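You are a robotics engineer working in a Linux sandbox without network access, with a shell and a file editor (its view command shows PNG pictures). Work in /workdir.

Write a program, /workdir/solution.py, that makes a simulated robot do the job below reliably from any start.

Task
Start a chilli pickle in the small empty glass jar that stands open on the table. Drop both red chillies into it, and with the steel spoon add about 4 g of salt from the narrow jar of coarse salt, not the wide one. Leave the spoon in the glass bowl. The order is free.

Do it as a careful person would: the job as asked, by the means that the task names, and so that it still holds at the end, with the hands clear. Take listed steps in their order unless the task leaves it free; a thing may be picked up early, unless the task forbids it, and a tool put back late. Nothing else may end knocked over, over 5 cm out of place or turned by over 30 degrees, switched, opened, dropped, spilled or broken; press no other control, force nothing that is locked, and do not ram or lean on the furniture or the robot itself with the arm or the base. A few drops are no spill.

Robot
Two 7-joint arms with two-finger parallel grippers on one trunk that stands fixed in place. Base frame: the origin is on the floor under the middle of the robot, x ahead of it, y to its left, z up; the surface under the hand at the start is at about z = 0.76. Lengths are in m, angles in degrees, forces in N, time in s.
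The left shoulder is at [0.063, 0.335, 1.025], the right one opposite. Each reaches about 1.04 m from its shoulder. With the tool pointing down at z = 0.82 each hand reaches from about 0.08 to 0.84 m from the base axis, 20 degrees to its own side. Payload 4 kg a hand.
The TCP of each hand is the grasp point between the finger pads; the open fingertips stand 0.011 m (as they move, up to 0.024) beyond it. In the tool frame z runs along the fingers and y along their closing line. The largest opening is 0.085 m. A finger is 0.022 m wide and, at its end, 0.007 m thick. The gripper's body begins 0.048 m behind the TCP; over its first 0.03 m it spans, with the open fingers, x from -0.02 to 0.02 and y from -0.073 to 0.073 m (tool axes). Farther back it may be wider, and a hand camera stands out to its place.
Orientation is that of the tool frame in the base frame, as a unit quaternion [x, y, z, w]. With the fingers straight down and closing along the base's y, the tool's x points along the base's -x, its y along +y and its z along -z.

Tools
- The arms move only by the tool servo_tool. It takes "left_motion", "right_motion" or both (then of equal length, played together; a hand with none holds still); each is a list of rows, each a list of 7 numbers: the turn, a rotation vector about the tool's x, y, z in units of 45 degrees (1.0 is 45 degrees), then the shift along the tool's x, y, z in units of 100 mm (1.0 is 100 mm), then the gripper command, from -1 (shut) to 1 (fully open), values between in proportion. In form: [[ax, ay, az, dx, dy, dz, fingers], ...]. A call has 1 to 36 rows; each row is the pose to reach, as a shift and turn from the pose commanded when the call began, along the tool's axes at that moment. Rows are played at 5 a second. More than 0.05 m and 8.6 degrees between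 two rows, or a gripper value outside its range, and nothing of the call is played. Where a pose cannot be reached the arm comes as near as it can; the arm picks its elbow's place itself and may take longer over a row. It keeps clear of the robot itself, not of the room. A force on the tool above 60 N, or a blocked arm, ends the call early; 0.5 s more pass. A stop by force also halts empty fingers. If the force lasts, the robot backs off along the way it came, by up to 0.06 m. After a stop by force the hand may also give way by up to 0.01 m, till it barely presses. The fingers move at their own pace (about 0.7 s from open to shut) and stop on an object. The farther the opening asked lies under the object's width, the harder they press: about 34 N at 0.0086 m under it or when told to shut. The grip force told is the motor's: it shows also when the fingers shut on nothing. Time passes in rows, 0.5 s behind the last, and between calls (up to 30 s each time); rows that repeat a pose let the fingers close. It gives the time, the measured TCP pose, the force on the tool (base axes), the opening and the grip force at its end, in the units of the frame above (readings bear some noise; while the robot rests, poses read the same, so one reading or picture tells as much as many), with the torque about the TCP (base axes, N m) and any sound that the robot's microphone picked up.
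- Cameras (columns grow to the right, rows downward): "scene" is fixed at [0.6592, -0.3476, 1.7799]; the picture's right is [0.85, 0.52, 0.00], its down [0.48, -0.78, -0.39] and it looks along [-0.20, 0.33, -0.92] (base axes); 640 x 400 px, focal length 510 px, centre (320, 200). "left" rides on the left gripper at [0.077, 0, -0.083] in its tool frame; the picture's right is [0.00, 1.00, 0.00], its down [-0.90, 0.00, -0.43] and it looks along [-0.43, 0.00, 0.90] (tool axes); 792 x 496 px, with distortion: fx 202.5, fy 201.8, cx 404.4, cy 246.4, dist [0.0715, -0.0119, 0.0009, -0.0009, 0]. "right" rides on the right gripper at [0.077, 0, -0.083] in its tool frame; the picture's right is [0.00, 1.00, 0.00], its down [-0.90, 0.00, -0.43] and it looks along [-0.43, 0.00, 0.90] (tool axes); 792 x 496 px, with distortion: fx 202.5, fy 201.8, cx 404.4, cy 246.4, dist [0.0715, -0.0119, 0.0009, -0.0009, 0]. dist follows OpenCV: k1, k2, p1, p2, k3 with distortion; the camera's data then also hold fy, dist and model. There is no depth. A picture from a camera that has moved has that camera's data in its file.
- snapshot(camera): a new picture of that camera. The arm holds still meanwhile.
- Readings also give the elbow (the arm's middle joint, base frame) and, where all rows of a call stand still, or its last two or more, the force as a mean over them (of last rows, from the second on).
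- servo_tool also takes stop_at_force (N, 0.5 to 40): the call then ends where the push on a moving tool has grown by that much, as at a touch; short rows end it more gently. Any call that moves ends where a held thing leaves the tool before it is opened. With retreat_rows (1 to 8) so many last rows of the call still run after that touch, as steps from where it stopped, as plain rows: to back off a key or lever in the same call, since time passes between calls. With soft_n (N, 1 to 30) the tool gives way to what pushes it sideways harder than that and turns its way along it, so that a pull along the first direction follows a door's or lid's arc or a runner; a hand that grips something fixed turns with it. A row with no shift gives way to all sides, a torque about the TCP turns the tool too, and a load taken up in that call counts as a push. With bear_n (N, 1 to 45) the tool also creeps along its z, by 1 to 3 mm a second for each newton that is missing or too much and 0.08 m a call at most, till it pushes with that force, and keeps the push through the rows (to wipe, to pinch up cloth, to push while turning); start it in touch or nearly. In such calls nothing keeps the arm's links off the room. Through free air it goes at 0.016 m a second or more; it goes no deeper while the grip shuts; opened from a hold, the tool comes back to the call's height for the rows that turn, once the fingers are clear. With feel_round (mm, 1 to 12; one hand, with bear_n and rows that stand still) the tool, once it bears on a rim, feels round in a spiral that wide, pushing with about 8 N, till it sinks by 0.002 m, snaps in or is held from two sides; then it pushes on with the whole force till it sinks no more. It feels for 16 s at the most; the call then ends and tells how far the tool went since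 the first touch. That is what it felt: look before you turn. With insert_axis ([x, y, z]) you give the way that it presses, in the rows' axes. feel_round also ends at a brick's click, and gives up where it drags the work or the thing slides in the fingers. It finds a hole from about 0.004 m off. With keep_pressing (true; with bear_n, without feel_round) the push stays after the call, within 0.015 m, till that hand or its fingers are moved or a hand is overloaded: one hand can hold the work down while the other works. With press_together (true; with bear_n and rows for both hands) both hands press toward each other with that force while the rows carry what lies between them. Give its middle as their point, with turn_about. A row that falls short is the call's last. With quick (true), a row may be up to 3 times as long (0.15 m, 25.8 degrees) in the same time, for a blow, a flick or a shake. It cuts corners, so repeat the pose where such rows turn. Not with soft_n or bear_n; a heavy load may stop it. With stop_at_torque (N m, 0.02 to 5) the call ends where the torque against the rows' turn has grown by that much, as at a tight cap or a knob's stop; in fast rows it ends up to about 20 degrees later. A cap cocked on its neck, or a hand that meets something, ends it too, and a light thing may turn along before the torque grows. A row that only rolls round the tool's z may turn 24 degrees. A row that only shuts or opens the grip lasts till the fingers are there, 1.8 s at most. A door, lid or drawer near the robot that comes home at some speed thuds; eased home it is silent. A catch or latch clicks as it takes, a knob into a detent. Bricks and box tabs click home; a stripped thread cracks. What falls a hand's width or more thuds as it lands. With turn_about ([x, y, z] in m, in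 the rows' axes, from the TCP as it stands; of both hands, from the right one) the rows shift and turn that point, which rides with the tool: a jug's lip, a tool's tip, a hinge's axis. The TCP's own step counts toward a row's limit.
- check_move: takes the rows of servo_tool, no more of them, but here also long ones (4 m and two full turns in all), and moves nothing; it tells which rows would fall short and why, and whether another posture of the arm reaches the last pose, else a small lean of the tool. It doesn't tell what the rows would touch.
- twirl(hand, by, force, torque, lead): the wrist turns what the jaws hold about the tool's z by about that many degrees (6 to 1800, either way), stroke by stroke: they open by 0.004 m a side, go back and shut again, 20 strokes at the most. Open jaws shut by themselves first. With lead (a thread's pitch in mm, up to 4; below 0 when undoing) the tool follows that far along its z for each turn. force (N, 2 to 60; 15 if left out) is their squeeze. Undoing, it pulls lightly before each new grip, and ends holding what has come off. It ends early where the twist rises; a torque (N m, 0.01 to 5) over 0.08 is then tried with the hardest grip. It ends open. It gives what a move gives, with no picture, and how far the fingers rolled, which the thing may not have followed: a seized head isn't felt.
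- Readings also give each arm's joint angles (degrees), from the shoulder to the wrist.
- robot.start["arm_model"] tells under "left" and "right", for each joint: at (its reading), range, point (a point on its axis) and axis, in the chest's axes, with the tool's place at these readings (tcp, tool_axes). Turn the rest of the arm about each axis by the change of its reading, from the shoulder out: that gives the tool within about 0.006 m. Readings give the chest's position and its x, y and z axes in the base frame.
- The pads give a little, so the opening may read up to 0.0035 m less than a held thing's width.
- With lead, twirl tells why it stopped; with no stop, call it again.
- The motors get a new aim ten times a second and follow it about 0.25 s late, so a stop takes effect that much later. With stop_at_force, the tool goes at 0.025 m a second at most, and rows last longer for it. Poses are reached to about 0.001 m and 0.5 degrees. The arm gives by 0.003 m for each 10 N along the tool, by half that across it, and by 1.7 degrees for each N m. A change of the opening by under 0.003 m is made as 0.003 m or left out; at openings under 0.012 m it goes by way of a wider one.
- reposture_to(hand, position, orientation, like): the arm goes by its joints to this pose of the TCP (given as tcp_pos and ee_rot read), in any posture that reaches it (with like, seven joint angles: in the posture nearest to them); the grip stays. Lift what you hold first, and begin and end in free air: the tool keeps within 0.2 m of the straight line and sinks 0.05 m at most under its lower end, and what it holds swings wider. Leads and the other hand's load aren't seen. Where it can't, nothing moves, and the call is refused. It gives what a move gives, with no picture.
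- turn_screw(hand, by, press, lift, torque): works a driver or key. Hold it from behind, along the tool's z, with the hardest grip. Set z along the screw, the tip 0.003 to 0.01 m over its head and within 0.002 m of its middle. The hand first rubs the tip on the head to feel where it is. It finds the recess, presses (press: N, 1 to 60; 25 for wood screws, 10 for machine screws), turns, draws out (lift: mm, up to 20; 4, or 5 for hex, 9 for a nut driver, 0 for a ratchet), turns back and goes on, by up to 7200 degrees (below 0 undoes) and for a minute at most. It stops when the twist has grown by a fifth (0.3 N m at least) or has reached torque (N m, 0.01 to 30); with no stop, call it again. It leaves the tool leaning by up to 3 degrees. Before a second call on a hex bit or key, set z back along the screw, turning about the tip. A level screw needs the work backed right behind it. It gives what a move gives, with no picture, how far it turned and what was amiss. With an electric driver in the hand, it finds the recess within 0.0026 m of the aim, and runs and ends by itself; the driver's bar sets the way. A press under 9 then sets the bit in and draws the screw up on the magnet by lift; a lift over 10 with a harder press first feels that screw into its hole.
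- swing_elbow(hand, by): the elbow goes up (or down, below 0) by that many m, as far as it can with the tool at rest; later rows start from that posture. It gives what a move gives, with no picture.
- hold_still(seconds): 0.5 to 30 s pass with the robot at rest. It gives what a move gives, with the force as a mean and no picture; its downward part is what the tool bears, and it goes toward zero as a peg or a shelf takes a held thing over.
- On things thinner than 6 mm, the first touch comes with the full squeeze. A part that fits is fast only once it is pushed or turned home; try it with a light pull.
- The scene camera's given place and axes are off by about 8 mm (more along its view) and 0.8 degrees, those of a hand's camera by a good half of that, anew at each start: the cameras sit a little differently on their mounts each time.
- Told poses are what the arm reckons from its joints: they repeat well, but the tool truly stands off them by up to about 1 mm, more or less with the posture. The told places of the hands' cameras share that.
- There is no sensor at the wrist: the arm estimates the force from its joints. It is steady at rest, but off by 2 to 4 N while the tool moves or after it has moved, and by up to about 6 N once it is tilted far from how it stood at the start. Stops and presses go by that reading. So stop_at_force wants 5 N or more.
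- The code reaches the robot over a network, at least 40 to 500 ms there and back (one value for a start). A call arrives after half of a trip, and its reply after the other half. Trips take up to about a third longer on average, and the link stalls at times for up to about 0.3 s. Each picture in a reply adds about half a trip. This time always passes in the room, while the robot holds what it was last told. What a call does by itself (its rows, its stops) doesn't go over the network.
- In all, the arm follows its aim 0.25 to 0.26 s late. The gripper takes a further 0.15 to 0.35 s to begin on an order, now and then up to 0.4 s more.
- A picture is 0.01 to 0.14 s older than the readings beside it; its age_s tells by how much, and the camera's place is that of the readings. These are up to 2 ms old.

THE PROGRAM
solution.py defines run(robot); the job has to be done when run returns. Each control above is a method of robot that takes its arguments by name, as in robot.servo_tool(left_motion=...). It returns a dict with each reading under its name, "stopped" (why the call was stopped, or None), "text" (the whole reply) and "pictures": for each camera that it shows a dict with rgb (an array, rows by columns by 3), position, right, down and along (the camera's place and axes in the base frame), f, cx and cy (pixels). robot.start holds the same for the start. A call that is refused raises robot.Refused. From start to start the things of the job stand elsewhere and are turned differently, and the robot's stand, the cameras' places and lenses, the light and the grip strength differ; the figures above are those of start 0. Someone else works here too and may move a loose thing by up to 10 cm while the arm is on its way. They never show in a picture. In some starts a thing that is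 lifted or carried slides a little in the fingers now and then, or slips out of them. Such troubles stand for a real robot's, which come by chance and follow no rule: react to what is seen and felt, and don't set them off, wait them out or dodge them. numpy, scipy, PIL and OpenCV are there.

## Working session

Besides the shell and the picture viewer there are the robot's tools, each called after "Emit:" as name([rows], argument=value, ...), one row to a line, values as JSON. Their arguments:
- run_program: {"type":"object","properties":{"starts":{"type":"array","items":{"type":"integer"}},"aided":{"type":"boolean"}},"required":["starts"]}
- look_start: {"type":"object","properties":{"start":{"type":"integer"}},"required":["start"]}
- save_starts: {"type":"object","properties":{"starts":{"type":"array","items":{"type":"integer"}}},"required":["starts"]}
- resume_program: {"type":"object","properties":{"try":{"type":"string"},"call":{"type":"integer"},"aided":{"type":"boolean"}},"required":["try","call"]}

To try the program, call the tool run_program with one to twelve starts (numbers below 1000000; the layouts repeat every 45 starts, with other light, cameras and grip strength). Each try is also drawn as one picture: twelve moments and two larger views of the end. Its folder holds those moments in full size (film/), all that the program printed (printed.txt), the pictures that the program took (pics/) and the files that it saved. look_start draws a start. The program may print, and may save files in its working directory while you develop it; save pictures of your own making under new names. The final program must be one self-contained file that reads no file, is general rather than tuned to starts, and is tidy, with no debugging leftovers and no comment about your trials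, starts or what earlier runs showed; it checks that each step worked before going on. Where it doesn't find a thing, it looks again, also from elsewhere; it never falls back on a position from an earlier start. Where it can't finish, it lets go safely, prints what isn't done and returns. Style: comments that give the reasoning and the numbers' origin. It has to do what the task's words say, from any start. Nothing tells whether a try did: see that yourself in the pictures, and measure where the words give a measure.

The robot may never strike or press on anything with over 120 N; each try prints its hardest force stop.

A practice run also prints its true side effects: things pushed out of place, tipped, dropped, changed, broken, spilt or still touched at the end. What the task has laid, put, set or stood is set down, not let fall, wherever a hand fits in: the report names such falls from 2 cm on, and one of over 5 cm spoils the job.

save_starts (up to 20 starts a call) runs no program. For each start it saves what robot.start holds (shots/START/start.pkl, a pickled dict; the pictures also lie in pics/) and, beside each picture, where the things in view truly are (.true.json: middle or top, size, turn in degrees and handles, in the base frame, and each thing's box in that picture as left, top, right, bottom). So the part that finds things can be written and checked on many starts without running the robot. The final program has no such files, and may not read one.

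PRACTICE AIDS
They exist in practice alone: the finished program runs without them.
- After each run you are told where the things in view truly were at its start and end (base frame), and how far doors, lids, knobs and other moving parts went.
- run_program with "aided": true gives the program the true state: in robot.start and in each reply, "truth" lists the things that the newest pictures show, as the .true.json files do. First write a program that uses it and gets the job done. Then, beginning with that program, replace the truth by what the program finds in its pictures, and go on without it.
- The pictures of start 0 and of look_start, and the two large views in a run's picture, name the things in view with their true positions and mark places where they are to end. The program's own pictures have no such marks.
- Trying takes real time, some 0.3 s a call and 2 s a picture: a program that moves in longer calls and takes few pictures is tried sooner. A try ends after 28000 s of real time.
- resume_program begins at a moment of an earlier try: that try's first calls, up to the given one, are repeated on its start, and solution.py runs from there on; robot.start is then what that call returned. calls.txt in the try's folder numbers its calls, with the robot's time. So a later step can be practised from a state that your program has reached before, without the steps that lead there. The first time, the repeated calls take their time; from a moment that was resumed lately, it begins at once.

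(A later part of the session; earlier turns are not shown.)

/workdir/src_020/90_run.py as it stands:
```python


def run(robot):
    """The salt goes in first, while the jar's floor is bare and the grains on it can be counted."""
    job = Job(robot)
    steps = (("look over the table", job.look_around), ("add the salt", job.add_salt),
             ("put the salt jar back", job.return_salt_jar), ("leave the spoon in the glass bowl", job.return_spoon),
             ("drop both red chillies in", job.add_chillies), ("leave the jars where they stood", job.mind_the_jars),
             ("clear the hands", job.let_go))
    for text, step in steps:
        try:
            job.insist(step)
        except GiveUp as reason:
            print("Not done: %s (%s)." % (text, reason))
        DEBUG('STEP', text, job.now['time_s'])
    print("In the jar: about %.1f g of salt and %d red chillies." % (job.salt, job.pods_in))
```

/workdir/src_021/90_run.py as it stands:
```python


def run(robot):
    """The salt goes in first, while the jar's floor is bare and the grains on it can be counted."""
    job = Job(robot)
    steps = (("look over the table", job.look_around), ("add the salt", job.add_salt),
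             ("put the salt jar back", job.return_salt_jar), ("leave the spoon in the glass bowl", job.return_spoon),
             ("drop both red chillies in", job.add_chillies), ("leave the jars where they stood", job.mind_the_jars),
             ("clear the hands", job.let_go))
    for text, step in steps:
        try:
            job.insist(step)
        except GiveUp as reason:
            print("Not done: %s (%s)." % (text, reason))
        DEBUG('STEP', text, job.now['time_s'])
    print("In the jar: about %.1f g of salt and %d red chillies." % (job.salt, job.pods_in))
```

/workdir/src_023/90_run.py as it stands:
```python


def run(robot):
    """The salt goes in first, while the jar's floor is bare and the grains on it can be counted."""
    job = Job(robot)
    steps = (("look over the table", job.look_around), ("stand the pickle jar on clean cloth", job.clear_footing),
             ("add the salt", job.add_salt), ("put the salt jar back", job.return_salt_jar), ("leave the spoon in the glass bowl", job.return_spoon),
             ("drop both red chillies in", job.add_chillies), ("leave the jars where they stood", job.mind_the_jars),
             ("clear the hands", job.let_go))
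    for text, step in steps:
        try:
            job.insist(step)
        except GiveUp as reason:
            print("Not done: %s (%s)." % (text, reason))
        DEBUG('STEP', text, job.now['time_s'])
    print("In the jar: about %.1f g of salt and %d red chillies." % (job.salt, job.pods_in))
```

```bash
cd /workdir; cat src/47_jar.py src/48_salt.py
```

```text
# The salt jar's frame: origin in the middle of its mouth, z up its axis, x away from the hand.
JAR_HEIGHT = 0.1225
# Seen from the hand that holds it, the glass draws dark lines along the rim, the far side of the
# neck's foot and the near side of the shoulder. Rows: radius, depth under the rim, from and to (degrees).
JAR_LINES = ((0.0303, 0, -180, 180), (0.029, 0.0145, -80, 80), (0.0362, 0.027, 125, 235))
JAR_RIM_EDGES = ((0.0313, 0, -180, 180), (0.028, 0, -180, 180))


def held_jar_poses(x):
    """Poses in the tool frame from rows of: the mouth (3) and the axis' lean back toward the hand."""
    poses = np.tile(np.eye(4), (len(x), 1, 1))
    poses[:, :3, :3] = Rotation.from_euler("Y", x[:, 3], degrees=True).as_matrix() @ axes([1, 0, 0], [0, 0, 1])
    poses[:, :3, 3] = x[:, :3]
    return poses


def fit_held_jar(picture, guess):
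    """The jar's pose in the hand, from that hand's own picture, and how well it fits (up to 1)."""
    grey = np.log(picture.rgb.astype(np.float32).mean(2) + 10)
    dark = np.tanh((blur(grey, 6) - blur(grey, 1.8)) / 0.25)
    slope = np.dstack([cv2.Sobel(blur(grey, 1), cv2.CV_32F, a, b, scale=1 / 8) for a, b in ((1, 0), (0, 1))])

    def arcs(x, rows, ahead=0.0):
        points = np.array([r * heading(np.linspace(a, b, 48) + ahead, np.zeros(48)).T - d * UP for r, d, a, b in rows])
        poses = (picture.tool @ held_jar_poses(x))[:, None]
        return points @ poses[..., :3, :3].swapaxes(-1, -2) + poses[..., None, :3, 3]

    def lines(x):
        return picture.sample(dark, arcs(x, JAR_LINES)).mean((1, 2))

    def edges(x):
        points = arcs(x, JAR_RIM_EDGES)
        run = picture.project(arcs(x, JAR_RIM_EDGES, 1.0)) - picture.project(points)
        run /= np.linalg.norm(run, axis=-1, keepdims=True)
        g = picture.sample(slope, points)
        across, along = np.abs(g[..., 0] * run[..., 1] - g[..., 1] * run[..., 0]), np.abs(np.sum(g * run, -1))
        return np.tanh((across - 2 * along) / 0.12).mean((1, 2))

    # A jar that slides turns about the pads, which lie at the TCP, and moves along its axis or out of them.
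    lean = np.degrees(np.arctan2(-guess[2, 2], guess[0, 2]))
    trials = np.array([[*turn([0, 1, 0], more) @ (guess[:3, 3] + up * guess[:3, 2] + out * guess[:3, 0]), lean + more]
                       for more in np.arange(-16, 16.1, 1) for up in np.arange(-0.022, 0.0101, 0.001)
                       for out in np.arange(-0.006, 0.0061, 0.002)])
    starts, rough = [[*guess[:3, 3], lean]], lines(trials)
    for _ in range(6):
        starts.append(trials[np.argmax(rough)])
        rough[np.all(np.abs(trials - starts[-1]) < [0.0015, 1, 0.0015, 2.5], 1)] = -1

    def score(x):
        return (edges(x) + lines(x)) / 2

    fits = [climb(score, start, [0.0007, 0.0007, 0.0007, 1.2], tries=120) for start in starts]
    fits = [climb(score, start, [0.0005, 0.0003, 0.0005, 1.0], tries=120) for start, _ in fits]
    best, fit = max(fits, key=lambda found: found[1])
    DEBUG('   held jar', best.round(4), round(fit, 2), [round(f, 2) for _, f in fits])
    return held_jar_poses(best[None])[0], fit


JAR_FLOOR = 0.768           # height of the grains on the floor of the standing jar


def disc(diameter):
    return cv2.getStructuringElement(cv2.MORPH_ELLIPSE, (diameter, diameter))


def salt_in_jar(picture, bare, rim):
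    """Grams on the jar's floor, from two pictures from above, one of them taken while it was bare. So
    little salt lies in one layer, and is what has grown brighter in green and blue, where the cloth is dark."""
    grid = Grid.around(rim, 0.05, 0.00025)
    points = grid.points(TABLE)
    scale = (picture.eye[2] - JAR_FLOOR) / (picture.eye[2] - TABLE)
    floor = np.linalg.norm((picture.eye + scale * (points - picture.eye) - rim)[..., :2], axis=-1) < 0.0368
    now, then = (blur(p.sample(np.float32(p.rgb[..., 1:].mean(2)), points), 0.8) + 8 for p in (picture, bare))

    def misfit(shift):
        change = np.log(now / slid(then, *shift).clip(1))[floor]
        return np.mean(np.minimum(np.abs(change - np.median(change)), 0.1))

    then = slid(then, *min(itertools.product(range(-5, 6), repeat=2), key=misfit)).clip(1)
    # The cloth between the grains tells how the light has changed.
    change = np.log(now / then)
    light = np.median(change[floor])
    for _ in range(2):
        cloth = np.float32(floor & (cv2.dilate(np.uint8(np.abs(change - light) > 0.1), disc(5)) == 0))
        light = blur(change * cloth, 24) / (blur(cloth, 24) + 1e-9)
    then, brighter = then * np.exp(light), floor & (change - light > 0.1)
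    # However blurred, a grain ends halfway between its own white and the cloth; its shaded facets
    # lie further out, at 0.3 of the way.
    white = cv2.dilate(now * brighter, disc(13))
    salt = cv2.morphologyEx(np.uint8(brighter & (now - then > 0.3 * (white - then))), cv2.MORPH_CLOSE, disc(3))
    parts, count = ndimage.label(cv2.morphologyEx(salt, cv2.MORPH_OPEN, disc(5)))
    if not count:
        return 0.0
    peaks = ndimage.maximum(now, parts, np.arange(1, count + 1))
    grains = np.isin(parts, 1 + np.flatnonzero(peaks > 0.75 * np.percentile(now[parts > 0], 95)))
    if DEBUG: picture.mask, picture.points = np.uint8(grains), points
    # A small grain of 0.08 g covers 10.5 square mm, a big one of 0.33 g 43.
    return float(0.0076 * grains.sum() * (1000 * grid.step * scale) ** 2)


def dots(picture, points, rim):
    """How much paler each of these points of the cloth, 0.5 mm apart, is than all of the ring 3.5 mm round it.
    Masked where the gripper or the jar's rim and shoulder hide it."""
    seen = cv2.erode(np.uint8(picture.shows(points)), disc(17)) > 0
    for radius, z in ((0.034, rim[2]), (0.038, rim[2] - 0.02)):
        through = picture.eye + (points - picture.eye) * (picture.eye[2] - z) / (picture.eye[2] - TABLE)
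        seen &= np.abs(np.linalg.norm((through - rim)[..., :2], axis=-1) - radius) > 0.005
    pale = np.log(blur(picture.sample(np.float32(picture.rgb[..., 1:].mean(2)), points), 1) + 20)
    dot = pale - np.max([slid(pale, x, y) for x, y, _ in circle((0, 0, 0), 7, n=24)], 0)
    return np.ma.array(cv2.dilate(dot, disc(5)), mask=~seen)


def stray_grains(grid, layers):
    """A grain on the cloth scores 0.3 to 0.9 as a dot, the cloth's own threads and stitches hardly 0.24.
    Glints on the glass lie elsewhere in each picture, and drop out of the median."""
    parts, count = ndimage.label(np.ma.median(np.ma.stack(layers), 0).filled(0) > 0.24)
    return grid.at(np.reshape(ndimage.center_of_mass(parts > 0, parts, range(1, count + 1)), (-1, 2)), 0)[:, :2]


def litter_round_jar(pictures, rim):
    """What lies under and round the standing jar: the places of stray grains, and of everything bigger."""
    grid = Grid.around(rim, 0.17, 0.0005)
    points = grid.points(TABLE + 0.001)
    layers, colours = [dots(p, points, rim) for p in pictures], []
    for p, layer in zip(pictures, layers):
        light = blur(p.sample(np.float32(p.rgb[..., 0]), points), 1)
        colours.append(np.ma.array([p.sample(redness(p), points), light / np.median(light[~layer.mask])], mask=[layer.mask] * 2))
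    red, light = np.float32(np.ma.median(np.ma.stack(colours), 0).filled(0))
    # The cloth has red within 25 mm everywhere; a board or a saucer has none. Herbs are green, twigs dark.
    red = blur(red, 2)
    things = (cv2.morphologyEx(red, cv2.MORPH_CLOSE, disc(101)) < 0.3) | (red < -0.3) | (red > 1.5) | (light < 0.4)
    things &= np.linalg.norm((points - rim)[..., :2], axis=-1) > 0.045
    return stray_grains(grid, layers), points[::4, ::4, :2][things[::4, ::4]]


def grains_under_jar(pictures, rims):
    """Stray grains, seen through the jar in the hand. Dots that move along with it are glints or its contents."""
    grids = [Grid.around(rim, 0.07, 0.0005) for rim in rims]
    layers = np.ma.stack([dots(p, grid.points(TABLE + 0.001), rim) for p, grid, rim in zip(pictures, grids, rims)])
    layers[:, cv2.dilate(np.uint8(layers.min(0).filled(0) > 0.05), disc(9)) > 0] = np.ma.masked
    shifts = [np.rint(grids[0].cell(grid.low)).astype(int) for grid in grids]
    grains = stray_grains(grids[0], [np.roll(layer, shift, (0, 1)) for layer, shift in zip(layers, shifts)])
    return grains[np.linalg.norm(grains - rims[0][:2], axis=1) < 0.056]


def salt_on_spoon(picture, spoon, heaped):
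    """Grams in the spoon's bowl, from close by, good to about a fifth. Bare steel is smooth but for
    one long highlight; only among grains do edges run two ways at once."""
    cell = 0.2
    middle = carry(spoon, (-0.005, 0, 0.148))
    facing = axes(middle - picture.eye, spoon[:3, 2])
    points = middle + (np.moveaxis(np.indices((260, 220)), 0, -1) - [130, 110]) @ facing[:, :2].T * cell / 1000
    outline = np.zeros(picture.rgb.shape[:2], np.uint8)
    cv2.fillPoly(outline, [np.int32(np.rint(picture.project(carry(spoon, spoon_outline(0.12, 1, 0.001)[0]))))], 1)
    bowl = picture.sample(outline, points)
    inner = np.float32(cv2.erode(bowl, disc(13)))
    a, b = np.gradient(blur(np.log(picture.sample(picture.rgb.astype(np.float32).mean(2), points) + 70), 1.8))
    size = np.hypot(a, b)
    noise = np.percentile(np.abs(a - blur(a, 6))[40:110, 60:160], 60)       # the bowl's rear half is mostly bare
    a, b = (np.clip((size - 3 * noise - 0.001) / 0.006, 0, 1) * g / (size + 1e-9) * inner for g in (a, b))
    aa, bb, ab = (blur(g, 4.5) / (blur(inner, 4.5) + 1e-3) for g in (a * a, b * b, a * b))
    corners = (aa + bb) / 2 - np.hypot((aa - bb) / 2, ab)
    salt = ndimage.binary_fill_holes(cv2.morphologyEx(np.uint8(corners > 0.06) * bowl, cv2.MORPH_CLOSE, disc(15)))
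    salt = cv2.erode(np.uint8(salt) | 1 - bowl, disc(7)) & bowl
    area = salt.sum() * cell ** 2
    if DEBUG: picture.mask, picture.points, picture.area = salt, points, area
    # The heap grows higher as it grows wider: 430 square mm weigh 5.2 g as scooped, 3.6 g once tipped level.
    return float(0.0041 * area + (1.87e-5 if heaped else 1.0e-5) * area ** 2)
```

```bash
cd /workdir; cat src/60_job.py
```

```text
# ---------------------------------------------------------------- handling and looking

# Where the hands look from: position, azimuth and dip of the tool. The camera looks 25 degrees lower.
VIEWS = (("left", (0.48, 0.27, 1.04), -8, 56), ("right", (0.46, -0.22, 1.04), 15, 56),
         ("right", (0.68, -0.17, 1.02), 20, 42), ("left", (0.78, 0.25, 1.02), -12, 42))
MORE_VIEWS = (("left", (0.72, 0.45, 1.04), 20, 42), ("right", (0.70, -0.45, 1.04), -15, 42),
              ("right", (0.55, -0.10, 1.06), 35, 65), ("left", (0.55, 0.10, 1.06), -35, 65))
NEAR_VIEWS = (("right", (0.42, -0.28, 1.05), 0, 70), ("left", (0.42, 0.08, 1.05), -20, 70))
REST = {"left": pose((0.52, 0.33, 1.05), axes(heading(0, 50), UP)),
        "right": pose((0.57, -0.28, 1.05), axes(heading(58, 15), UP))}


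class Slipped(Exception):
    """A thing has left the fingers, or was never between them."""


def back(T, distance):
    return shifted(T, -distance * T[:3, 2])


class Worker(Hands):
    """Knows where the vessels stand and what the hands hold, and keeps checking both."""

    def __init__(self, robot):
        super().__init__(robot)
        self.pictures = [self.picture(h, robot.start) for h in HANDS]
        self.places = {}                        # middle of each vessel's rim
        self.homes = {}                         # where that belongs
        self.trails = {}                        # times and places of its sightings since it was last set down
        self.held = {h: None for h in HANDS}
        self.in_hand = {}                       # pose of the held thing in the tool frame
        self.bulk = {}                          # balls round it, in its own frame
        self.width = {}                         # opening that the fingers read on it
        self.on_spoon = 0.0                     # grams of salt

    def go(self, hand, *poses, **options):
        arrived = self.move(hand, *poses, **options)
        self.feel(hand, arrived)
        if not arrived:
            raise GiveUp("the %s hand was stopped (%s)" % (hand, self.stop))

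    def go_best(self, hand, options, opening=None, make_room=True, **more):
        """Where there is no way, the other hand may be what bars it."""
        try:
            index = self.reach(hand, options, None if self.held[hand] else opening, **more)
        except GiveUp as reason:
            DEBUG('   BARRED', hand, reason, self.stop)
            self.feel(hand, False)
            if not make_room or gap(self.aim[OTHER[hand]], REST[OTHER[hand]])[0] < 0.01:
                raise
            self.rest(OTHER[hand], make_room=False)
            return self.go_best(hand, options, opening, False, **more)
        self.feel(hand, True)
        return index

    def feel(self, hand, arrived):
        """Fingers that have lost their thing shut further."""
        if self.held[hand] and not arrived:
            self.now = self.robot.hold_still(seconds=1.0)
        for h in HANDS:
            if self.held[h] and (self.opening(h) < 0.35 * self.width[h] or h == hand and "left the tool" in (self.stop or "")):
                name = self.held[h]
                self.release(h, self.width[h] + 0.02)
                raise Slipped("the %s slipped out of the %s hand" % (name, h))

    def grasp(self, hand, name, widths, in_hand, balls):
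        """Shuts the fingers; balls (x, y, z, radius) give the thing's bulk in its own frame."""
        before, width = self.opening(hand), self.fingers(hand, 0.0)
        DEBUG('   grasp', hand, name, width, self.now[hand + '_finger_force'], self.now[hand + '_contact_force'], self.now['time_s'])
        if not widths[0] <= width <= widths[1]:
            self.fingers(hand, before)
            self.go(hand, back(self.aim[hand], 0.06), step=0.02)
            raise Slipped("the %s hand did not get hold of the %s" % (hand, name))
        self.held[hand], self.width[hand], self.bulk[hand] = name, width, balls
        self.trails.pop(name, None)
        self.hold(hand, in_hand)

    def hold(self, hand, in_hand):
        self.in_hand[hand] = in_hand
        self.load[hand] = [(*carry(in_hand, ball[:3]), ball[3]) for ball in self.bulk[hand]]

    def release(self, hand, opening):
        self.held[hand], self.load[hand] = None, []
        self.fingers(hand, opening)

    def holding(self, hand, thing):
        """The tool pose that has the held thing at this pose."""
        return thing @ inverse(self.in_hand[hand])

    def rise(self, hand):
        """Straight up, till the hand is over the jars; at full stretch it has to draw in, too."""
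        here = self.aim[hand]
        if here[2, 3] < 0.95:
            inward = unit((self.arms[hand].shoulder - here[:3, 3]) * [1, 1, 0])
            ends = [shifted(here, (0.96 - here[2, 3]) * UP + more * inward) for more in (0, 0.03, 0.08)]
            short = self.arms[hand].follow(np.tile(self.joints(hand), (3, 1)), [line(here, end) for end in ends])[1].max(1)
            self.go(hand, ends[int(np.argmin(np.maximum(short, 0.002)))], step=0.025)

    def rest(self, hand, make_room=True):
        """Aside and high up. A hand that would spill salt on the way stays where it is."""
        if self.held[hand] != "salt jar" and not (self.held[hand] == "spoon" and self.on_spoon):
            self.rise(hand)
            self.go_best(hand, [(0, [REST[hand] @ BY_THE_FACES if self.held[hand] == "spoon" else REST[hand]])], 0.085, make_room)

    def make_way(self, hand, place):
        if np.linalg.norm(self.aim[hand][:3, 3] - place) < 0.27 and gap(self.aim[hand], REST[hand])[0] > 0.01:
            self.rest(hand)

    def insist(self, step):
        """A step starts from what it sees and holds, so after a mishap it is simply begun again:
        up to eight times after a slip, twice after anything else."""
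        patience = 8
        while True:
            try:
                return step()
            except (Slipped, GiveUp, self.robot.Refused) as mishap:
                DEBUG('MISHAP', mishap, self.now['time_s'], self.stop, [self.tool(h)[:3, 3].round(3) for h in HANDS])
                patience -= 1 if isinstance(mishap, Slipped) else 3
                if patience < 0:
                    raise GiveUp(mishap)
                print("Trying again: %s." % mishap)

    def look_from(self, views):
        """Pictures from those of the views that a free hand can get to."""
        pictures = []
        for hand, position, azimuth, dip in views:
            options = [(100 * more, [pose(position + more * UP, axes(heading(azimuth, dip), UP))]) for more in (0, 0.05)]
            if not self.held[hand] and self.rank(hand, options, 0.085, HANDS):
                self.go_best(hand, options, opening=0.085)
                pictures.append(self.picture(hand))
        return pictures

    def creeps(self, name):
        places = np.reshape([place for _, place in self.trails.get(name, [])], (-1, 3))
        return np.sum(np.linalg.norm(np.diff(places, axis=0), axis=1) > 0.004) > 1

    def note(self, name, place):
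        """A vessel belongs where it first stood, or where someone has set it since. That shows as one long
        step, whereas a jar that creeps makes many short ones, of 12 mm a second at the most."""
        self.homes.setdefault(name, place)
        if name in self.trails:
            time, last = self.trails[name][-1]
            if np.linalg.norm(place - last) > max(0.045, 0.012 * (self.now["time_s"] - time) * self.creeps(name)):
                self.homes[name] = self.homes[name] + place - last
                DEBUG('   SOMEONE moved', name, (place - last).round(3))
                del self.trails[name]
        self.trails.setdefault(name, []).append((self.now["time_s"], place))
        self.places[name] = place
        self.room.glass[name] = (place[0], place[1], RIMS[name][2], RIMS[name][1] + 0.001)
        self.room.clear(place, RIMS[name][2] + 0.03)

    def place(self, name):
        if name not in self.places:
            raise GiveUp("the %s was not found" % name)
        return self.places[name]

    def survey(self):
        """Looks over the table, sets the cameras right and finds the three vessels."""
        for views in (VIEWS, MORE_VIEWS):
            self.pictures += self.look_from(views)
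            calibrate(self.pictures[-8:], self.mounts)
            self.room.survey(self.pictures)
            for name in ("salt jar", "glass bowl", "empty jar"):
                others = [place for other, place in self.places.items() if other != name]
                place, score = find_vessel(self.pictures, name, *WORKTOP, others)
                DEBUG(name, place.round(4), round(score, 2))
                if score > 0.27:
                    self.note(name, place)
            if len(self.places) == 3:
                return

    def view(self, hand):
        """A picture in which what the hand holds is known to hide the room."""
        picture = self.picture(hand)
        picture.cover = [(*carry(picture.tool, ball[:3]), ball[3]) for ball in self.load[hand]]
        return picture

    def still_there(self, name, hand, blind=False):
        """Checks a vessel's place and makes it more exact. One that is off may be on the move, so two
        looks have to agree, less closely if it keeps moving. A faint rim only counts where it is
        expected, and the flatter the view, the fainter it may be; blind says that this view is known
        to show none. Returns the last picture, or None if the vessel is gone."""
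        for tolerance in (0.004, 0.006, 0.01, 0.015):
            picture, last = self.view(hand), self.places[name]
            place, score = find_vessel([picture], name, last, 0.012)
            DEBUG('   check', name, place.round(4), (place - last).round(4), round(score, 2), 'dip', round(dip_of(last - picture.eye)), TRUTH(name))
            if score < 0.45:        # the foot of a jar's neck, 15 mm from its rim, scores up to that much
                further, better = find_vessel([picture], name, last, 0.045)
                DEBUG('   wider', further.round(4), round(better, 2))
                if better > max(0.36, score + 0.1):
                    place, score = further, better
            if score < 0.3:
                needed = np.interp(dip_of(last - picture.eye), (25, 45), (0.16, 0.22))
                return picture if blind or find_vessel([picture], name, last, 0.003)[1] > needed else None
            self.note(name, place)
            if np.linalg.norm(place - last) < tolerance:
                return picture
        return None

    def find_again(self, name, hand):
        """A vessel is not where it was: it may have been moved by up to 0.1 m. The hand goes to the spots
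        that show that patch best, and does not turn, so that it spills nothing. One picture can mistake
        a ring at another height for the rim; two from 9 cm apart cannot. They must agree to 4 mm, or to
        24 mm where both show the rim plainly, for a jar that is still moving."""
        self.rise(hand)
        last, picture = self.places[name], self.view(hand)
        others = [place for other, place in self.places.items() if other != name and other in self.room.glass]
        offsets = np.arange(-0.36, 0.37, 0.04)
        spots = np.array([[last[0] + x, last[1] + y, z] for x in offsets for y in offsets for z in (0.98, 1.04, 1.10)])
        patch = np.vstack([circle(last, radius, n=12) for radius in (0.04, 0.09, 0.13)]) - (spots - picture.tool[:3, 3])[:, None]
        merit = np.mean(picture.shows(patch) * np.minimum(1, 0.0015 / picture.grain(patch)) ** 2, 1)
        merit -= 0.4 * np.linalg.norm(spots - picture.tool[:3, 3], axis=1)
        grid = Grid.around(last, 0.28, 0.002)
        before = np.zeros(grid.shape)
        away = np.linalg.norm(grid.points(last[2]) - last, axis=-1)
        for reach in (0, 0.13, 0.13, 0.21, 0.21):
            order = np.argsort(-merit)[:120]
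            ways = [line(self.aim[hand], pose(spot, self.aim[hand][:3, :3]), 0.025) for spot in spots[order]]
            postures = self.arms[hand].follow(np.tile(self.joints(hand), (len(ways), 1)), ways)
            best = int(np.argmin(self.costs(hand, *postures, self.opening(hand), (name,)) / 100 - merit[order]))
            if self.can(hand, ways[best][-1:], (name,)):
                self.go(hand, ways[best][-1], step=0.025)
            merit[np.linalg.norm(spots - spots[order[best]], axis=1) < 0.09] = -1
            picture = self.view(hand)
            scores = vessel_scores([picture], name, grid, others)
            close, loose = (np.minimum(scores, ndimage.maximum_filter(before, cells)) for cells in (5, 25))
            cell, score = peak(np.maximum(close, loose - 0.2) * (away < reach))
            DEBUG('   again', name, grid.at(cell, 0).round(4), round(score, 2), TRUTH(name))
            if score > 0.24:
                return self.note(name, find_vessel([picture], name, grid.at(cell, 0), 0.008)[0])
            before = np.maximum(before, scores)
        raise GiveUp("the %s is not to be seen" % name)

    def come_to(self, hand, name, options_for, closer=0, **more):
        """Goes to the first pose of the best option for that vessel, and on by so many more, and makes
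        sure at both that the vessel has not been moved meanwhile. Returns the option's index and the
        last picture."""
        blind = False
        for _ in range(4):
            index = self.go_best(hand, options_for(self.place(name)), **more)
            picture = self.still_there(name, hand, blind)
            if picture and closer:
                self.go(hand, *options_for(self.places[name])[index][1][1:closer + 1], step=0.02, swing=5)
                picture = self.still_there(name, hand, blind)
            if picture:
                return index, picture
            missed = self.places[name]
            self.find_again(name, hand)
            blind = np.linalg.norm(self.places[name] - missed) < 0.005
        raise GiveUp("the %s does not stay in its place" % name)

    def look_at(self, hand, name, aside=0, dip=50):
        """A picture of that vessel from about 0.2 m, seen so far aside of the way that the arm reaches."""
        def options(place):
            toward = azimuth_of(place - self.arms[hand].shoulder) + aside
            return [(abs(more) / 20 + far * 10 + steeper / 5, [pose(place - far * z, axes(z, UP))])
                    for more in (0, -20, 20) for steeper in (0, 20) for far in (0.2, 0.26)
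                    for z in [heading(toward + more, dip + steeper)]]

        return self.come_to(hand, name, options, opening=0.085)[1]
```

```bash
cd /workdir; cat src/65_keeping.py src/90_run.py; cat exp/foot.py; cat dev/debug.py
```

```text
# ---------------------------------------------------------------- keeping the jars in their places

HOVER = 0.017               # a jar that is only shifted is lifted no higher than it could safely fall
FOOT = 0.043                # a grain this far from a jar's axis is clear of its foot


class Keeper(Worker):
    """There are stray grains on the cloth. A jar that stands on one rides on it from the first jolt on,
    and creeps away by several mm a second. So such a jar is stood on clean cloth, close to its place."""

    def nearest_hand(self, name):
        free = [hand for hand in HANDS if not self.held[hand]]
        if not free:
            raise GiveUp("no hand is free")
        hand = min(free, key=lambda h: np.linalg.norm(self.arms[h].shoulder - self.place(name)))
        self.make_way(OTHER[hand], self.places[name])
        self.rise(hand)
        return hand

    def look_down_on(self, hand, name):
        """Four pictures from 0.26 m over the cloth, so that each spot is clear of the rim in some. The open
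        fingers pass 20 mm over the glass; the flatter the hand has to lie, the further back it stays."""
        camera = (inverse(self.pictures[0].tool) @ self.pictures[0].place())[:3, 3]

        def options(rim):
            toward, found = azimuth_of(rim - self.arms[hand].shoulder), []
            for more, (dip, short) in itertools.product(range(-45, 46, 15), ((55, 0), (45, 0.01), (35, 0.04), (25, 0.08))):
                R = axes(heading(toward + more, dip), UP)
                eyes = [rim + 0.145 * UP + axes(UP, heading(toward + more)) @ [ahead - short, aside, 0]
                        for ahead, aside in ((-0.06, 0), (-0.01, 0.05), (-0.01, -0.05), (0, 0))]
                found.append((abs(more) / 30 + 100 * short, [pose(eye - R @ camera, R) for eye in eyes]))
            return found

        index, picture = self.come_to(hand, name, options, opening=0.085)
        pictures = [picture]
        for view in options(self.places[name])[index][1][1:]:
            self.go(hand, view)
            TAG('down')
            pictures.append(self.picture(hand))
        return litter_round_jar(pictures, self.places[name])

    def take_by_neck(self, hand, name):
        """The fingertips go either side of the neck, their lowest corner 12 mm under the rim and as much
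        of them before its widest point as behind it. The camera then looks down through the mouth."""
        def options(rim):
            toward, found = azimuth_of(rim - self.arms[hand].shoulder), []
            for more, dip in itertools.product(range(-60, 61, 15), (50, 43, 35)):
                R = axes(heading(toward + more, dip), UP)
                corner = rim - 0.012 * UP + 0.012 / np.tan(np.radians(2 * dip)) * heading(toward + more)
                grip = pose(corner - R @ [-0.011, 0, 0.017], R)
                found.append((abs(more) / 30 + (50 - dip) / 5, [shifted(back(grip, 0.03), 0.07 * UP), shifted(grip, 0.02 * UP), grip,
                                                                shifted(grip, self.homes[name] - rim + HOVER * UP)]))
            return found

        index, _ = self.come_to(hand, name, options, closer=1, opening=0.085, skip=(name,))
        _, over, grip, _ = options(self.places[name])[index][1]
        if not self.move(hand, over, grip, step=0.005, stop_at_force=8):
            self.go(hand, shifted(over, 0.02 * UP))
            raise Slipped("the %s moved from under the fingers" % name)
        self.grasp(hand, name, 2 * RIMS[name][0] + np.array([-0.007, 0.008]), inverse(grip) @ pose(self.places[name]), [])

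    def look_through_jar(self, hand, hover):
        """The grains under the jar as it hovers there, from three pictures 14 mm apart."""
        level, pictures = axes(UP, hover[:3, 2]), []
        for offset in ((0, 0, 0), (-0.012, 0.007, 0), (-0.012, -0.007, 0)):
            self.go(hand, shifted(hover, level @ offset), step=0.015)
            TAG('through')
            pictures.append(self.picture(hand))
        return grains_under_jar(pictures, [carry(p.tool, self.in_hand[hand][:3, 3]) for p in pictures])

    def free_spots(self, hand, name, things):
        """Places within 44 mm of the jar's own that the hand can bring it to, and the cost of each."""
        home, rim, grip = self.homes[name][:2], self.places[name][:2], self.aim[hand]
        spots = Grid.around(home, 0.042, 0.003).points(0).reshape(-1, 3)[:, :2]
        spots = spots[np.linalg.norm(spots - home, axis=1) < 0.044]
        ways = [[shifted(grip, [*(spot - rim), HOVER])] for spot in spots]
        effort = self.costs(hand, *self.arms[hand].follow(np.tile(self.joints(hand), (len(ways), 1)), ways), self.opening(hand), (name,))
        walls = [circle((x, y, 0), radius + 0.015)[:, :2] for other, (x, y, radius, _) in self.room.glass.items() if other != name]
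        room = cKDTree(np.vstack([things, *walls, home + 1])).query(spots)[0]
        free = (effort < 100) & (room > FOOT) | (np.linalg.norm(spots - home, axis=1) < 0.001)
        return spots[free], (np.linalg.norm(spots - home, axis=1) + 3 * np.maximum(0, 0.052 - room))[free]

    def stand_on_clean_cloth(self, hand, name, grains, things):
        """Grains that a jar is lifted off skip away by up to 40 mm, so it hovers and looks before it is set
        down. Where no spot is clean, it is dabbed on the one with the fewest grains, to make those skip.
        What is still in the very same place after that is no grain, but a stitch of the cloth."""
        def apart(points, others):
            return cKDTree(np.vstack([others, (9, 9)])).query(points)[0]

        def over(spot, height):
            return shifted(grip, [*(spot - self.places[name][:2]), height])

        self.take_by_neck(hand, name)
        spots, costs = self.free_spots(hand, name, things)
        grip, spot, stitches = self.aim[hand], self.places[name][:2], np.zeros((0, 2))
        try:
            for dabs in range(8):
                beneath = apart(grains, spot)
                dabbed, grains, looked = grains[beneath < 0.034], grains[beneath > 0.04], np.zeros((0, 2))
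                while apart(spot, looked) > 0.008 and len(looked) < 5:
                    seen = self.look_through_jar(hand, over(spot, HOVER))
                    stitches = np.vstack([stitches, seen[apart(seen, dabbed) < 0.0015]])
                    grains = np.vstack([grains, seen[(apart(seen, stitches) > 0.0025) & (apart(seen, grains) > 0.003)]])
                    looked, nearest = np.vstack([looked, spot]), apart(spots, grains)
                    dirt = np.clip((FOOT + 0.004 - np.linalg.norm(spots[:, None] - grains, axis=-1)) / 0.004, 0, 1).sum(1)
                    clean = (nearest > FOOT) & (apart(spots, self.homes[name][:2]) < 0.033 + 0.004 * dabs)
                    spot = spots[np.argmin(costs + 0.02 * dirt + ~(clean if clean.any() else nearest < 0.032))]
                    DEBUG('   hover', dabs, ((looked[-1] - self.homes[name][:2]) * 1000).round(), 'seen', ((seen - self.homes[name][:2]) * 1000).round().tolist(), 'stitches', len(stitches), 'clean', clean.sum(), ((spot - self.homes[name][:2]) * 1000).round(), TRUTH(name))
                self.go(hand, over(spot, HOVER), step=0.015)
                self.feel(hand, self.move(hand, over(spot, -0.001), step=0.004, stop_at_force=8))
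                DEBUG('   set', self.stop, self.now[hand + '_contact_force'], self.tool(hand)[2, 3] - grip[2, 3])
                if clean.any():
                    break
        finally:
            if self.held[hand]:
                self.move(hand, shifted(self.aim[hand], min(0, grip[2, 3] - self.aim[hand][2, 3]) * UP), step=0.004, stop_at_force=8)
                self.release(hand, 0.085)
            self.note(name, np.array([*carry(self.tool(hand), self.in_hand[hand][:3, 3])[:2], RIMS[name][1]]))
            self.go(hand, shifted(self.aim[hand], 0.025 * UP), shifted(back(self.aim[hand], 0.03), 0.09 * UP), step=0.025)

    def stays(self, hand, name):
        """Whether the jar is within 46 mm of its place and at rest: two looks then agree to 0.3 mm."""
        if not self.still_there(name, hand):
            self.look_at(hand, name)
        before = self.places[name]
        self.now = self.robot.hold_still(seconds=4.0)
        return (bool(self.still_there(name, hand)) and np.linalg.norm(self.places[name] - before) < 0.001
                and np.linalg.norm(self.places[name] - self.homes[name]) < 0.046)

    def settle(self, hand, name):
        for _ in range(3):
            if self.stays(hand, name):
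                return
            self.stand_on_clean_cloth(hand, name, *self.look_down_on(hand, name))
        if not self.stays(hand, name):
            raise GiveUp("the %s does not stay where it is set" % name)

    def clear_footing(self):
        """Before anything is dropped into the pickle jar. Through its foot a grain can be too faint to
        see, so those close by are taken as a sign, too."""
        hand = self.nearest_hand("empty jar")
        grains, things = self.look_down_on(hand, "empty jar")
        DEBUG('   grains', [g for g in ((grains - self.places['empty jar'][:2]) * 1000).round().tolist() if np.hypot(*g) < 90], TRUTH('empty jar'))
        if np.any(np.linalg.norm(grains - self.places["empty jar"][:2], axis=1) < 0.06):
            self.stand_on_clean_cloth(hand, "empty jar", grains, things)
        self.settle(hand, "empty jar")

    def mind(self, name):
        hand = self.nearest_hand(name)
        self.look_at(hand, name)
        self.settle(hand, name)


def run(robot):
    """The salt goes in first, while the jar's floor is bare and the grains on it can be counted. Where
    a step fails, the others are still done, and then it and those after it get a second turn."""
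    job = Job(robot)
    steps = [("look over the table", job.look_around),
             ("stand the pickle jar on clean cloth", job.clear_footing),
             ("add the salt", job.add_salt),
             ("put the salt jar back", job.return_salt_jar),
             ("leave the spoon in the glass bowl", job.return_spoon),
             ("keep the pickle jar still", lambda: job.creeps("empty jar") and job.mind("empty jar")),
             ("drop both red chillies in", job.add_chillies),
             ("leave the salt jar in its place", lambda: job.mind("salt jar")),
             ("leave the pickle jar in its place", lambda: job.mind("empty jar"))]

    def attempt(steps):
        failed = {}
        for text, step in steps:
            try:
                job.insist(step)
            except GiveUp as reason:
                failed[text] = reason
            DEBUG('STEP', text, job.now['time_s'], failed.get(text))
        return failed

    failed = attempt(steps[:2])
    failed = attempt(steps[2:])
    if failed:
        failed = attempt(itertools.dropwhile(lambda step: step[0] not in failed, steps))
    for text, reason in {**failed, **attempt([("clear the hands", job.let_go)])}.items():
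        print("Not done: %s (%s)." % (text, reason))
    print("In the jar: about %.1f g of salt and %d red chillies." % (job.salt, job.pods_in))
def run(robot):
    job = Job(robot)
    for step in (job.look_around, job.clear_footing):
        try: job.insist(step)
        except GiveUp as e: DEBUG('FAILED', e)
        DEBUG('STEP', step.__name__, job.now['time_s'])
    hand = job.nearest_hand('empty jar')
    for k in range(2):
        job.now = job.robot.hold_still(seconds=3); job.picture(hand); DEBUG('   later', TRUTH('empty jar'), job.homes['empty jar'].round(3))

import pickle as _pickle
_last = {}
def DEBUG(*a):
    np.set_printoptions(suppress=True, linewidth=200)
    with open('log.txt', 'a') as f: print(*a, file=f)
def TRUTH(name):
    return [t['centre'] for t in _last.get('truth') or [] if t['name'] == name]
def _picture(self, camera, reply=None, _plain=Hands.picture):
    import sys
    reply = reply or self.robot.snapshot(camera=camera)
    p = _plain(self, camera, reply); _last['truth'] = reply.get('truth'); n = _last['n'] = _last.get('n', -1) + 1
    chain = []; f = sys._getframe(1)
    while f and len(chain) < 4: chain.append(f.f_code.co_name); f = f.f_back
    meta = dict(name=camera, told=p.told, mount=p.mount.copy(), opening=p.opening, tools={h: self.tool(h) for h in HANDS}, in_hand=dict(getattr(self, 'in_hand', {})),
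                load=dict(self.load), places=dict(getattr(self, 'places', {})), truth=_last['truth'], chain=chain, tag=_last.pop('tag', ''), time=self.now['time_s'])
    _last.setdefault('metas', []).append(meta)
    with open('metas.pkl', 'wb') as f: _pickle.dump(_last['metas'], f)
    DEBUG('      pic', n, camera, self.now['time_s'], meta['tag'], chain[:3])
    return p
Hands.picture = _picture
def TAG(t): _last['tag'] = t
class _Logged:
    def __init__(s, robot, hands): s.r, s.h, s.start, s.Refused = robot, hands, robot.start, robot.Refused
    def __getattr__(s, name):
        def call(**k):
            import sys
            r = getattr(s.r, name)(**k)
            if name != 'snapshot':
                hs = [h for h in HANDS if h + '_motion' in k or k.get('hand') == h] or HANDS
                chain = []; f = sys._getframe(1)
                while f and len(chain) < 6: chain.append(f.f_code.co_name); f = f.f_back
                with open('moves.txt', 'a') as f:
                    print(r['time_s'], name, [c for c in chain if c not in ('play', 'move', 'go')][:3], *[(h, len(k.get(h + '_motion', [])), r[h + '_tcp_pos'], np.round(r[h + '_joint angles']).astype(int).tolist(), r[h + '_gripper_width'], r[h + '_contact_force']) for h in hs],
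                          r['stopped'], [l for l in r['text'].split('\n') if not l.startswith(('left_', 'right_', 'time_s', 'chest', 'truth'))], file=f)
            return r
        return call
def _init(self, robot, _plain=Hands.__init__): _plain(self, _Logged(robot, self))
Hands.__init__ = _init
```

```bash
cd /workdir; sed -n 1,260p src/70_salt.py
```

```text
# ---------------------------------------------------------------- the salt

SALT_WANTED = 4.0
SPOON_BALLS = [(0, 0, z, 0.008) for z in (0.06, 0.08, 0.1)] + [(-0.004, 0, z, 0.017) for z in (0.128, 0.153)]
JAR_TILT = 75               # the salt heaps at about 45 degrees, so it gathers at the low wall and stays in
JAR_ROLL = 50               # about the jar's axis, which brings the left camera over its mouth
UPRIGHT, DRAWN_BACK, JUST_SHORT, OVER_SPOON = range(4)      # the jar's poses at the place of scooping
SHOW = (0.018, 0.006, -10)  # where in the salt jar's mouth the spoon is shown to the left camera
GRAMS_PER_DEPTH = 500       # each mm that the spoon goes further into the heap loads half a gram


def spoon_at(place, azimuth, dip, roll=0.0):
    """Pose of the spoon with its tip at that place."""
    R = axes(heading(azimuth, dip), UP) @ turn([0, 0, 1], roll)
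    return pose(place - R @ SPOON_TIP, R)


def spoon_in_jar(jar, depth, low, slant, roll=0.0):
    """Pose of the spoon in the tilted jar: its tip so deep under the rim and so far from the axis
    toward the low wall, its handle steeper than the axis by slant."""
    axis = jar[:3, 2]
    down = -unit(UP - axis * axis[2])
    return spoon_at(jar[:3, 3] - depth * axis + low * down, azimuth_of(-axis), dip_of(-axis) + slant, roll)


def from_behind(spoon):
    """The right hand looks with its camera on top, rolls, and takes the handle's last 40 mm by its flat
    faces. It closes 2 mm high and 1.5 degrees flatter, so it lifts the spoon and doesn't lever it on the rim."""
    in_line = spoon @ pose((0.002, 0, 0.017), turn([0, 1, 0], 1.5))
    grip = in_line @ BY_THE_FACES
    return [shifted(back(in_line, 0.075), 0.02 * UP), back(grip, 0.05), grip, shifted(back(grip, 0.01), 0.09 * UP)]


class Salter(Keeper):
    """The salt lies 90 mm down in a jar with a mouth of 56 mm, where a spoon can't be levelled. So the
    left hand tilts that jar toward the spoon in the right hand."""

    def __init__(self, robot):
        super().__init__(robot)
        self.salt = 0.0             # grams in the pickle jar
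        self.spooned = 0.0          # grams that were seen on the spoon on their way there
        self.bare = None            # picture of its floor without salt and its place then; () if none was to be had
        self.heap = 0.0655          # depth under the tilted jar's rim at which the spoon meets salt
        self.home = None            # pose in which the salt jar stood
        self.slide = np.zeros(3)    # from there to where it left the table
        self.station = None         # its poses for scooping
        self.jar_fit = 0.34         # least score at which the jar is taken as seen in the hand
        self.spoon = None           # pose of the spoon in the glass bowl, as long as that is known

    # -- the spoon

    def see_spoon(self, pictures):
        spoon, fit = find_leaning_spoon(pictures, self.place("glass bowl"))
        self.spoon = spoon if fit > 0.22 else None
        for along in (0, 0.03) * (fit > 0.22):
            self.room.clear(carry(spoon, (0, 0, along)), 0.035)
        return self.spoon is not None

    def look_for_spoon(self):
        """The free hands look into the glass bowl, then again from elsewhere."""
        for hand in HANDS:
            self.rise(hand)
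        for more, dip in ((0, 50), (35, 35)):
            pictures = []
            for hand in (h for h in HANDS if not self.held[h]):
                pictures.append(self.look_at(hand, "glass bowl", more * (1 if hand == "right" else -1), dip))
                if self.see_spoon(pictures):
                    return
                self.rest(hand)
        raise GiveUp("the spoon is not to be seen in the glass bowl")

    def spoon_still_there(self, hand):
        """A last look before the fingers go to the handle."""
        picture = self.still_there("glass bowl", hand)
        if not picture:
            self.spoon = None
            self.find_again("glass bowl", hand)
        return bool(picture) and self.see_spoon([picture])

    def turn_spoon(self, turns):
        """The left hand pinches the handle from above and turns the spoon round in its bowl by one
        of these (penalty, degrees)."""
        def keys(by, dip, side, swing):
            outward = azimuth_of(-self.spoon[:3, 2])
            z = heading(outward, dip)
            grip = pose(carry(self.spoon, (0, 0, 0.029)) - 0.014 * z, axes(z, side * heading(outward, dip - 90)))
            steps = np.linspace(0, by, 1 + int(np.ceil(abs(by) / swing)))
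            arc = [swung(shifted(grip, 0.012 * UP), self.places["glass bowl"], UP, step) for step in steps]
            view = shifted(back(grip, 0.08), 0.02 * UP - 0.07 * heading(outward) * (side > 0))     # the bowl clear of the fingers
            return [view, back(grip, 0.06), grip, *arc, shifted(arc[-1], -0.0115 * UP), shifted(back(arc[-1], 0.05), 0.04 * UP)]

        ways = [(penalty + abs(dip - 70) / 10 + (side < 0), (by, dip, side))
                for penalty, by in turns for dip in (50, 60, 70, 85, 105) for side in (1, -1)]
        index = self.go_best("left", [(p, keys(*way, 30)) for p, way in ways], opening=0.085, skip=("glass bowl",))
        planned = self.spoon
        if not self.spoon_still_there("left") or gap(planned, self.spoon)[0] > 0.025:
            return
        _, over, grip, *arc, down, away = keys(*ways[index][1], 7.5)
        spoon, self.spoon = self.spoon, None
        self.go("left", over, opening=0.036, step=0.015)
        self.go("left", grip, step=0.015)
        self.grasp("left", "spoon", (0.009, 0.016), inverse(grip) @ spoon, [])
        self.go("left", arc[0], step=0.006)
        self.go("left", *arc[1:], swing=8)
        self.go("left", down, step=0.004)
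        self.release("left", 0.036)
        self.go("left", away)
        self.spoon = swung(spoon, self.places["glass bowl"], UP, ways[index][1][0])

    def take_spoon(self):
        """The scoop needs the spoon in line with the right hand. Where its handle points away from
        that hand, the left one turns it first."""
        for _ in range(7):
            if self.spoon is None:
                self.look_for_spoon()
            bowl = self.places["glass bowl"]
            off = wrap(azimuth_of(self.arms["right"].shoulder - bowl) - azimuth_of(-self.spoon[:3, 2]))
            turns = [0] + [wrap(off + more) for more in range(-45, 46, 15)]
            options = [(abs(wrap(by - off)) / 15, from_behind(swung(self.spoon, bowl, UP, by))) for by in turns]
            ranked = self.rank("right", options, 0.036, ("glass bowl", "left"))
            if not ranked:
                raise GiveUp("the right hand cannot get at the spoon")
            costs = {turns[index]: cost for cost, index, _ in ranked[::-1]}
            if costs.get(0, np.inf) > ranked[0][0] + 8:
                good = sorted(costs, key=costs.get)[:3]
                whole = [(costs[by] + abs(by + more) / 90, by + more) for by in good for more in (0, -360 * np.sign(by))]
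                partly = [(30 + abs(by) * (1 - part) / 4, part * by) for _, by in whole[:2] for part in (0.35, 0.6)]
                self.make_way("right", bowl)
                self.turn_spoon(whole + partly)
                continue
            self.make_way("left", bowl)
            planned = self.spoon
            self.go_best("right", [(0, from_behind(planned))], opening=0.036, skip=("glass bowl",))
            if self.spoon_still_there("right") and gap(planned, self.spoon)[0] < 0.025:
                spoon, self.spoon = self.spoon, None
                _, near, grip, up = from_behind(spoon)
                self.go("right", near, grip, step=0.015, swing=8.2)
                self.grasp("right", "spoon", (0.0008, 0.004), pose((0, 0, -0.017)) @ inverse(BY_THE_FACES), SPOON_BALLS)
                self.on_spoon = 0.0
                return self.go("right", up, step=0.02)
        raise GiveUp("the spoon could not be taken")

    def see_held_spoon(self, picture):
        """The handle slides and turns between the pads now and then. Returns whether they still have
        25 mm of it, and it still lies along them."""
        for more in (0, 12, -12, 24, -24):
            guess = swung(self.in_hand["right"], np.array([0, 0, 0.01]), [0, 1, 0], more)
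            seen, fit = fit_held_spoon(picture, self.tool("right"), guess)
            if fit > (0.3 if more else 0.22):
                self.hold("right", seen)
                break
        held = self.in_hand["right"]
        return held[2, 3] < 0 and abs(carry(held, (0, 0, 0.025))[0]) < 0.009 and held[2, 2] > np.cos(np.radians(13))

    def show_spoon(self):
        """The right camera cannot see the spoon past its own finger, so the free left hand looks at it."""
        self.rise("right")
        self.go_best("right", [(0, [self.holding("right", spoon_at(np.array([0.64, 0.03, 1.0]), 75, 5))])])
        self.rise("left")
        return all([self.see_held_spoon(picture) for picture in self.look_from([("left", (0.60, 0.04, 1.07), -10, 45)])])

    def lay_spoon_down(self):
        """Leans the spoon in the glass bowl, 1 mm over where it will rest and with its tip 4 mm short of
        the far wall, so that it doesn't push the bowl."""
        def options(bowl):
            toward = azimuth_of(self.arms["right"].shoulder - bowl)
            rests = leaning(bowl, np.array([[toward + more, 0, SPOON_OVERHANG + 0.004, 0.001] for more in range(-45, 46, 15)]))
            grips = [self.holding("right", rest) for rest in rests]
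            return [(abs(k - 3), [shifted(back(grip, 0.01), 0.09 * UP), shifted(grip, 0.015 * UP), grip, back(grip, 0.055),
                                  from_behind(rest)[0]]) for k, (grip, rest) in enumerate(zip(grips, rests))]

        self.show_spoon()
        self.rest("left")
        index, _ = self.come_to("right", "glass bowl", options, skip=("glass bowl",))
        _, near, grip, *away = options(self.places["glass bowl"])[index][1]
        self.go("right", near, step=0.02)
        self.go("right", grip, step=0.005)
        self.release("right", 0.036)
        self.go("right", *away, step=0.025, swing=8.2)
        self.spoon_still_there("right")

    # -- the salt jar

    def slide_for(self, rim, azimuth):
        """Beyond 0.9 m the shoulder can barely lift the full jar, so that is first drawn in along the
        table. None where something stands in the way."""
        ray = (rim - self.arms["left"].shoulder) * [1, 1, 0]
        slide = -max(0, np.linalg.norm(ray) - 0.895) / (unit(ray) @ heading(azimuth)) * heading(azimuth)
        foot = np.array([[[*(rim + slide)[:2], TABLE + 0.04, 0.04]]])
        return None if slide.any() and self.room.crowding(foot, 0.005, ("salt jar",)).max() > 0 else slide

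    def take_salt_jar(self):
        """From the side and low down, near its centre of mass, where the 3.5 N of its weight cannot
        turn it between the pads. The palm stays just clear of the glass. Where it can, the hand comes
        from a little higher, where its camera sees the rim against the salt."""
        def options(rim):
            toward = azimuth_of(rim - self.arms["left"].shoulder)
            found = []
            for more, dip, rise in itertools.product(range(-60, 61, 12), (20, 26), (0.0, 0.05)):
                short, slide = 0.002 if dip == 20 else 0.0055, self.slide_for(rim, toward + more)
                grip = pose([*rim[:2], TABLE + 0.052] - short * heading(toward + more), axes(heading(toward + more, dip), UP))
                drawn = shifted(grip, 0.002 * UP + (0 if slide is None else slide))
                held = inverse(pose([*rim[:2], TABLE + JAR_HEIGHT], axes(UP, grip[:3, 2]))) @ grip
                found.append((abs(more) / 25 + (dip - 20) / 2 - rise * 40 + 20 * (slide is None),
                              [shifted(back(grip, 0.095), (0.015 + rise) * UP), shifted(back(grip, 0.055), rise / 2 * UP),
                               grip, drawn, shifted(drawn, 0.14 * UP), *[jar @ held for jar in self.station_at(0.62, 0.18, 0)]]))
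            return found

        self.rise("left")
        index, _ = self.come_to("left", "salt jar", options, closer=1, opening=0.085, skip=("salt jar",))
        _, near, grip, drawn, up, *_ = options(self.places["salt jar"])[index][1]
        self.go("left", near, grip, step=0.015)
        jar, self.home = (pose([*where["salt jar"][:2], TABLE + JAR_HEIGHT], axes(UP, grip[:3, 2])) for where in (self.places, self.homes))
        self.slide = (drawn - grip + jar - self.home)[:3, 3] * [1, 1, 0]
        self.grasp("left", "salt jar", (0.069, 0.079), inverse(grip) @ jar, [(0, 0, -0.085, 0.04), (0, 0, -0.03, 0.04)])
        self.station = None
        self.room.glass.pop("salt jar", None)
        self.go("left", *line(grip, drawn, 0.012), up, step=0.02)

    def see_held_jar(self):
        """Whether the jar shows where it should be in the hand. In poor light the score is lower
        throughout, so the same low score is not doubted twice."""
        seen, fit = fit_held_jar(self.picture("left"), self.in_hand["left"])
        if fit < self.jar_fit or abs(self.opening("left") - self.width["left"]) > 0.004:
            self.jar_fit = min(self.jar_fit, max(0.85 * fit, 0.24))
            return False
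        self.hold("left", seen)
        return True

    def jar_sits_well(self):
        """A jar that has slid far would lead the spoon's handle against the left camera."""
        if not self.see_held_jar():
            return False
        camera = carry(inverse(self.in_hand["left"]), (0.077, 0, -0.083))
        DEBUG('   camera in jar frame', camera.round(4))
        return camera[0] < -0.035 and camera[2] < 0.05

    def jar_stage(self):
        return int(np.argmin([np.dot(gap(self.aim["left"], self.holding("left", jar)), (1, 0.003)) for jar in self.station]))

    def move_jar(self, stage):
        """Along the station's poses, from the one that the jar is nearest to."""
        keys, now = [self.holding("left", jar) for jar in self.station], self.jar_stage()
        way = keys[now + 1:stage + 1] if stage > now else keys[stage:now][::-1]
        self.go("left", *way or [keys[stage]], step=0.02, swing=6)

    def part_hands(self):
        """The jar draws back from the spoon, which first comes to the middle of its mouth."""
        if self.held["left"] and self.station and self.jar_stage() > DRAWN_BACK:
            if self.held["right"] and gap(self.aim["right"], *self.in_jar(self.station[-1], SHOW))[0] > 0.005:
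                self.go("right", *self.in_jar(self.station[-1], SHOW), step=0.01, swing=5)
            self.move_jar(DRAWN_BACK)

    def put_salt_jar_back(self):
        """To the place and the turn that it had. It is lowered till the table takes it: the last 8 mm
        by feel, or the last 90 where it may hang lower in the hand than it did."""
        def over(height):
            return self.holding("left", shifted(self.home, self.slide + height * UP))
```

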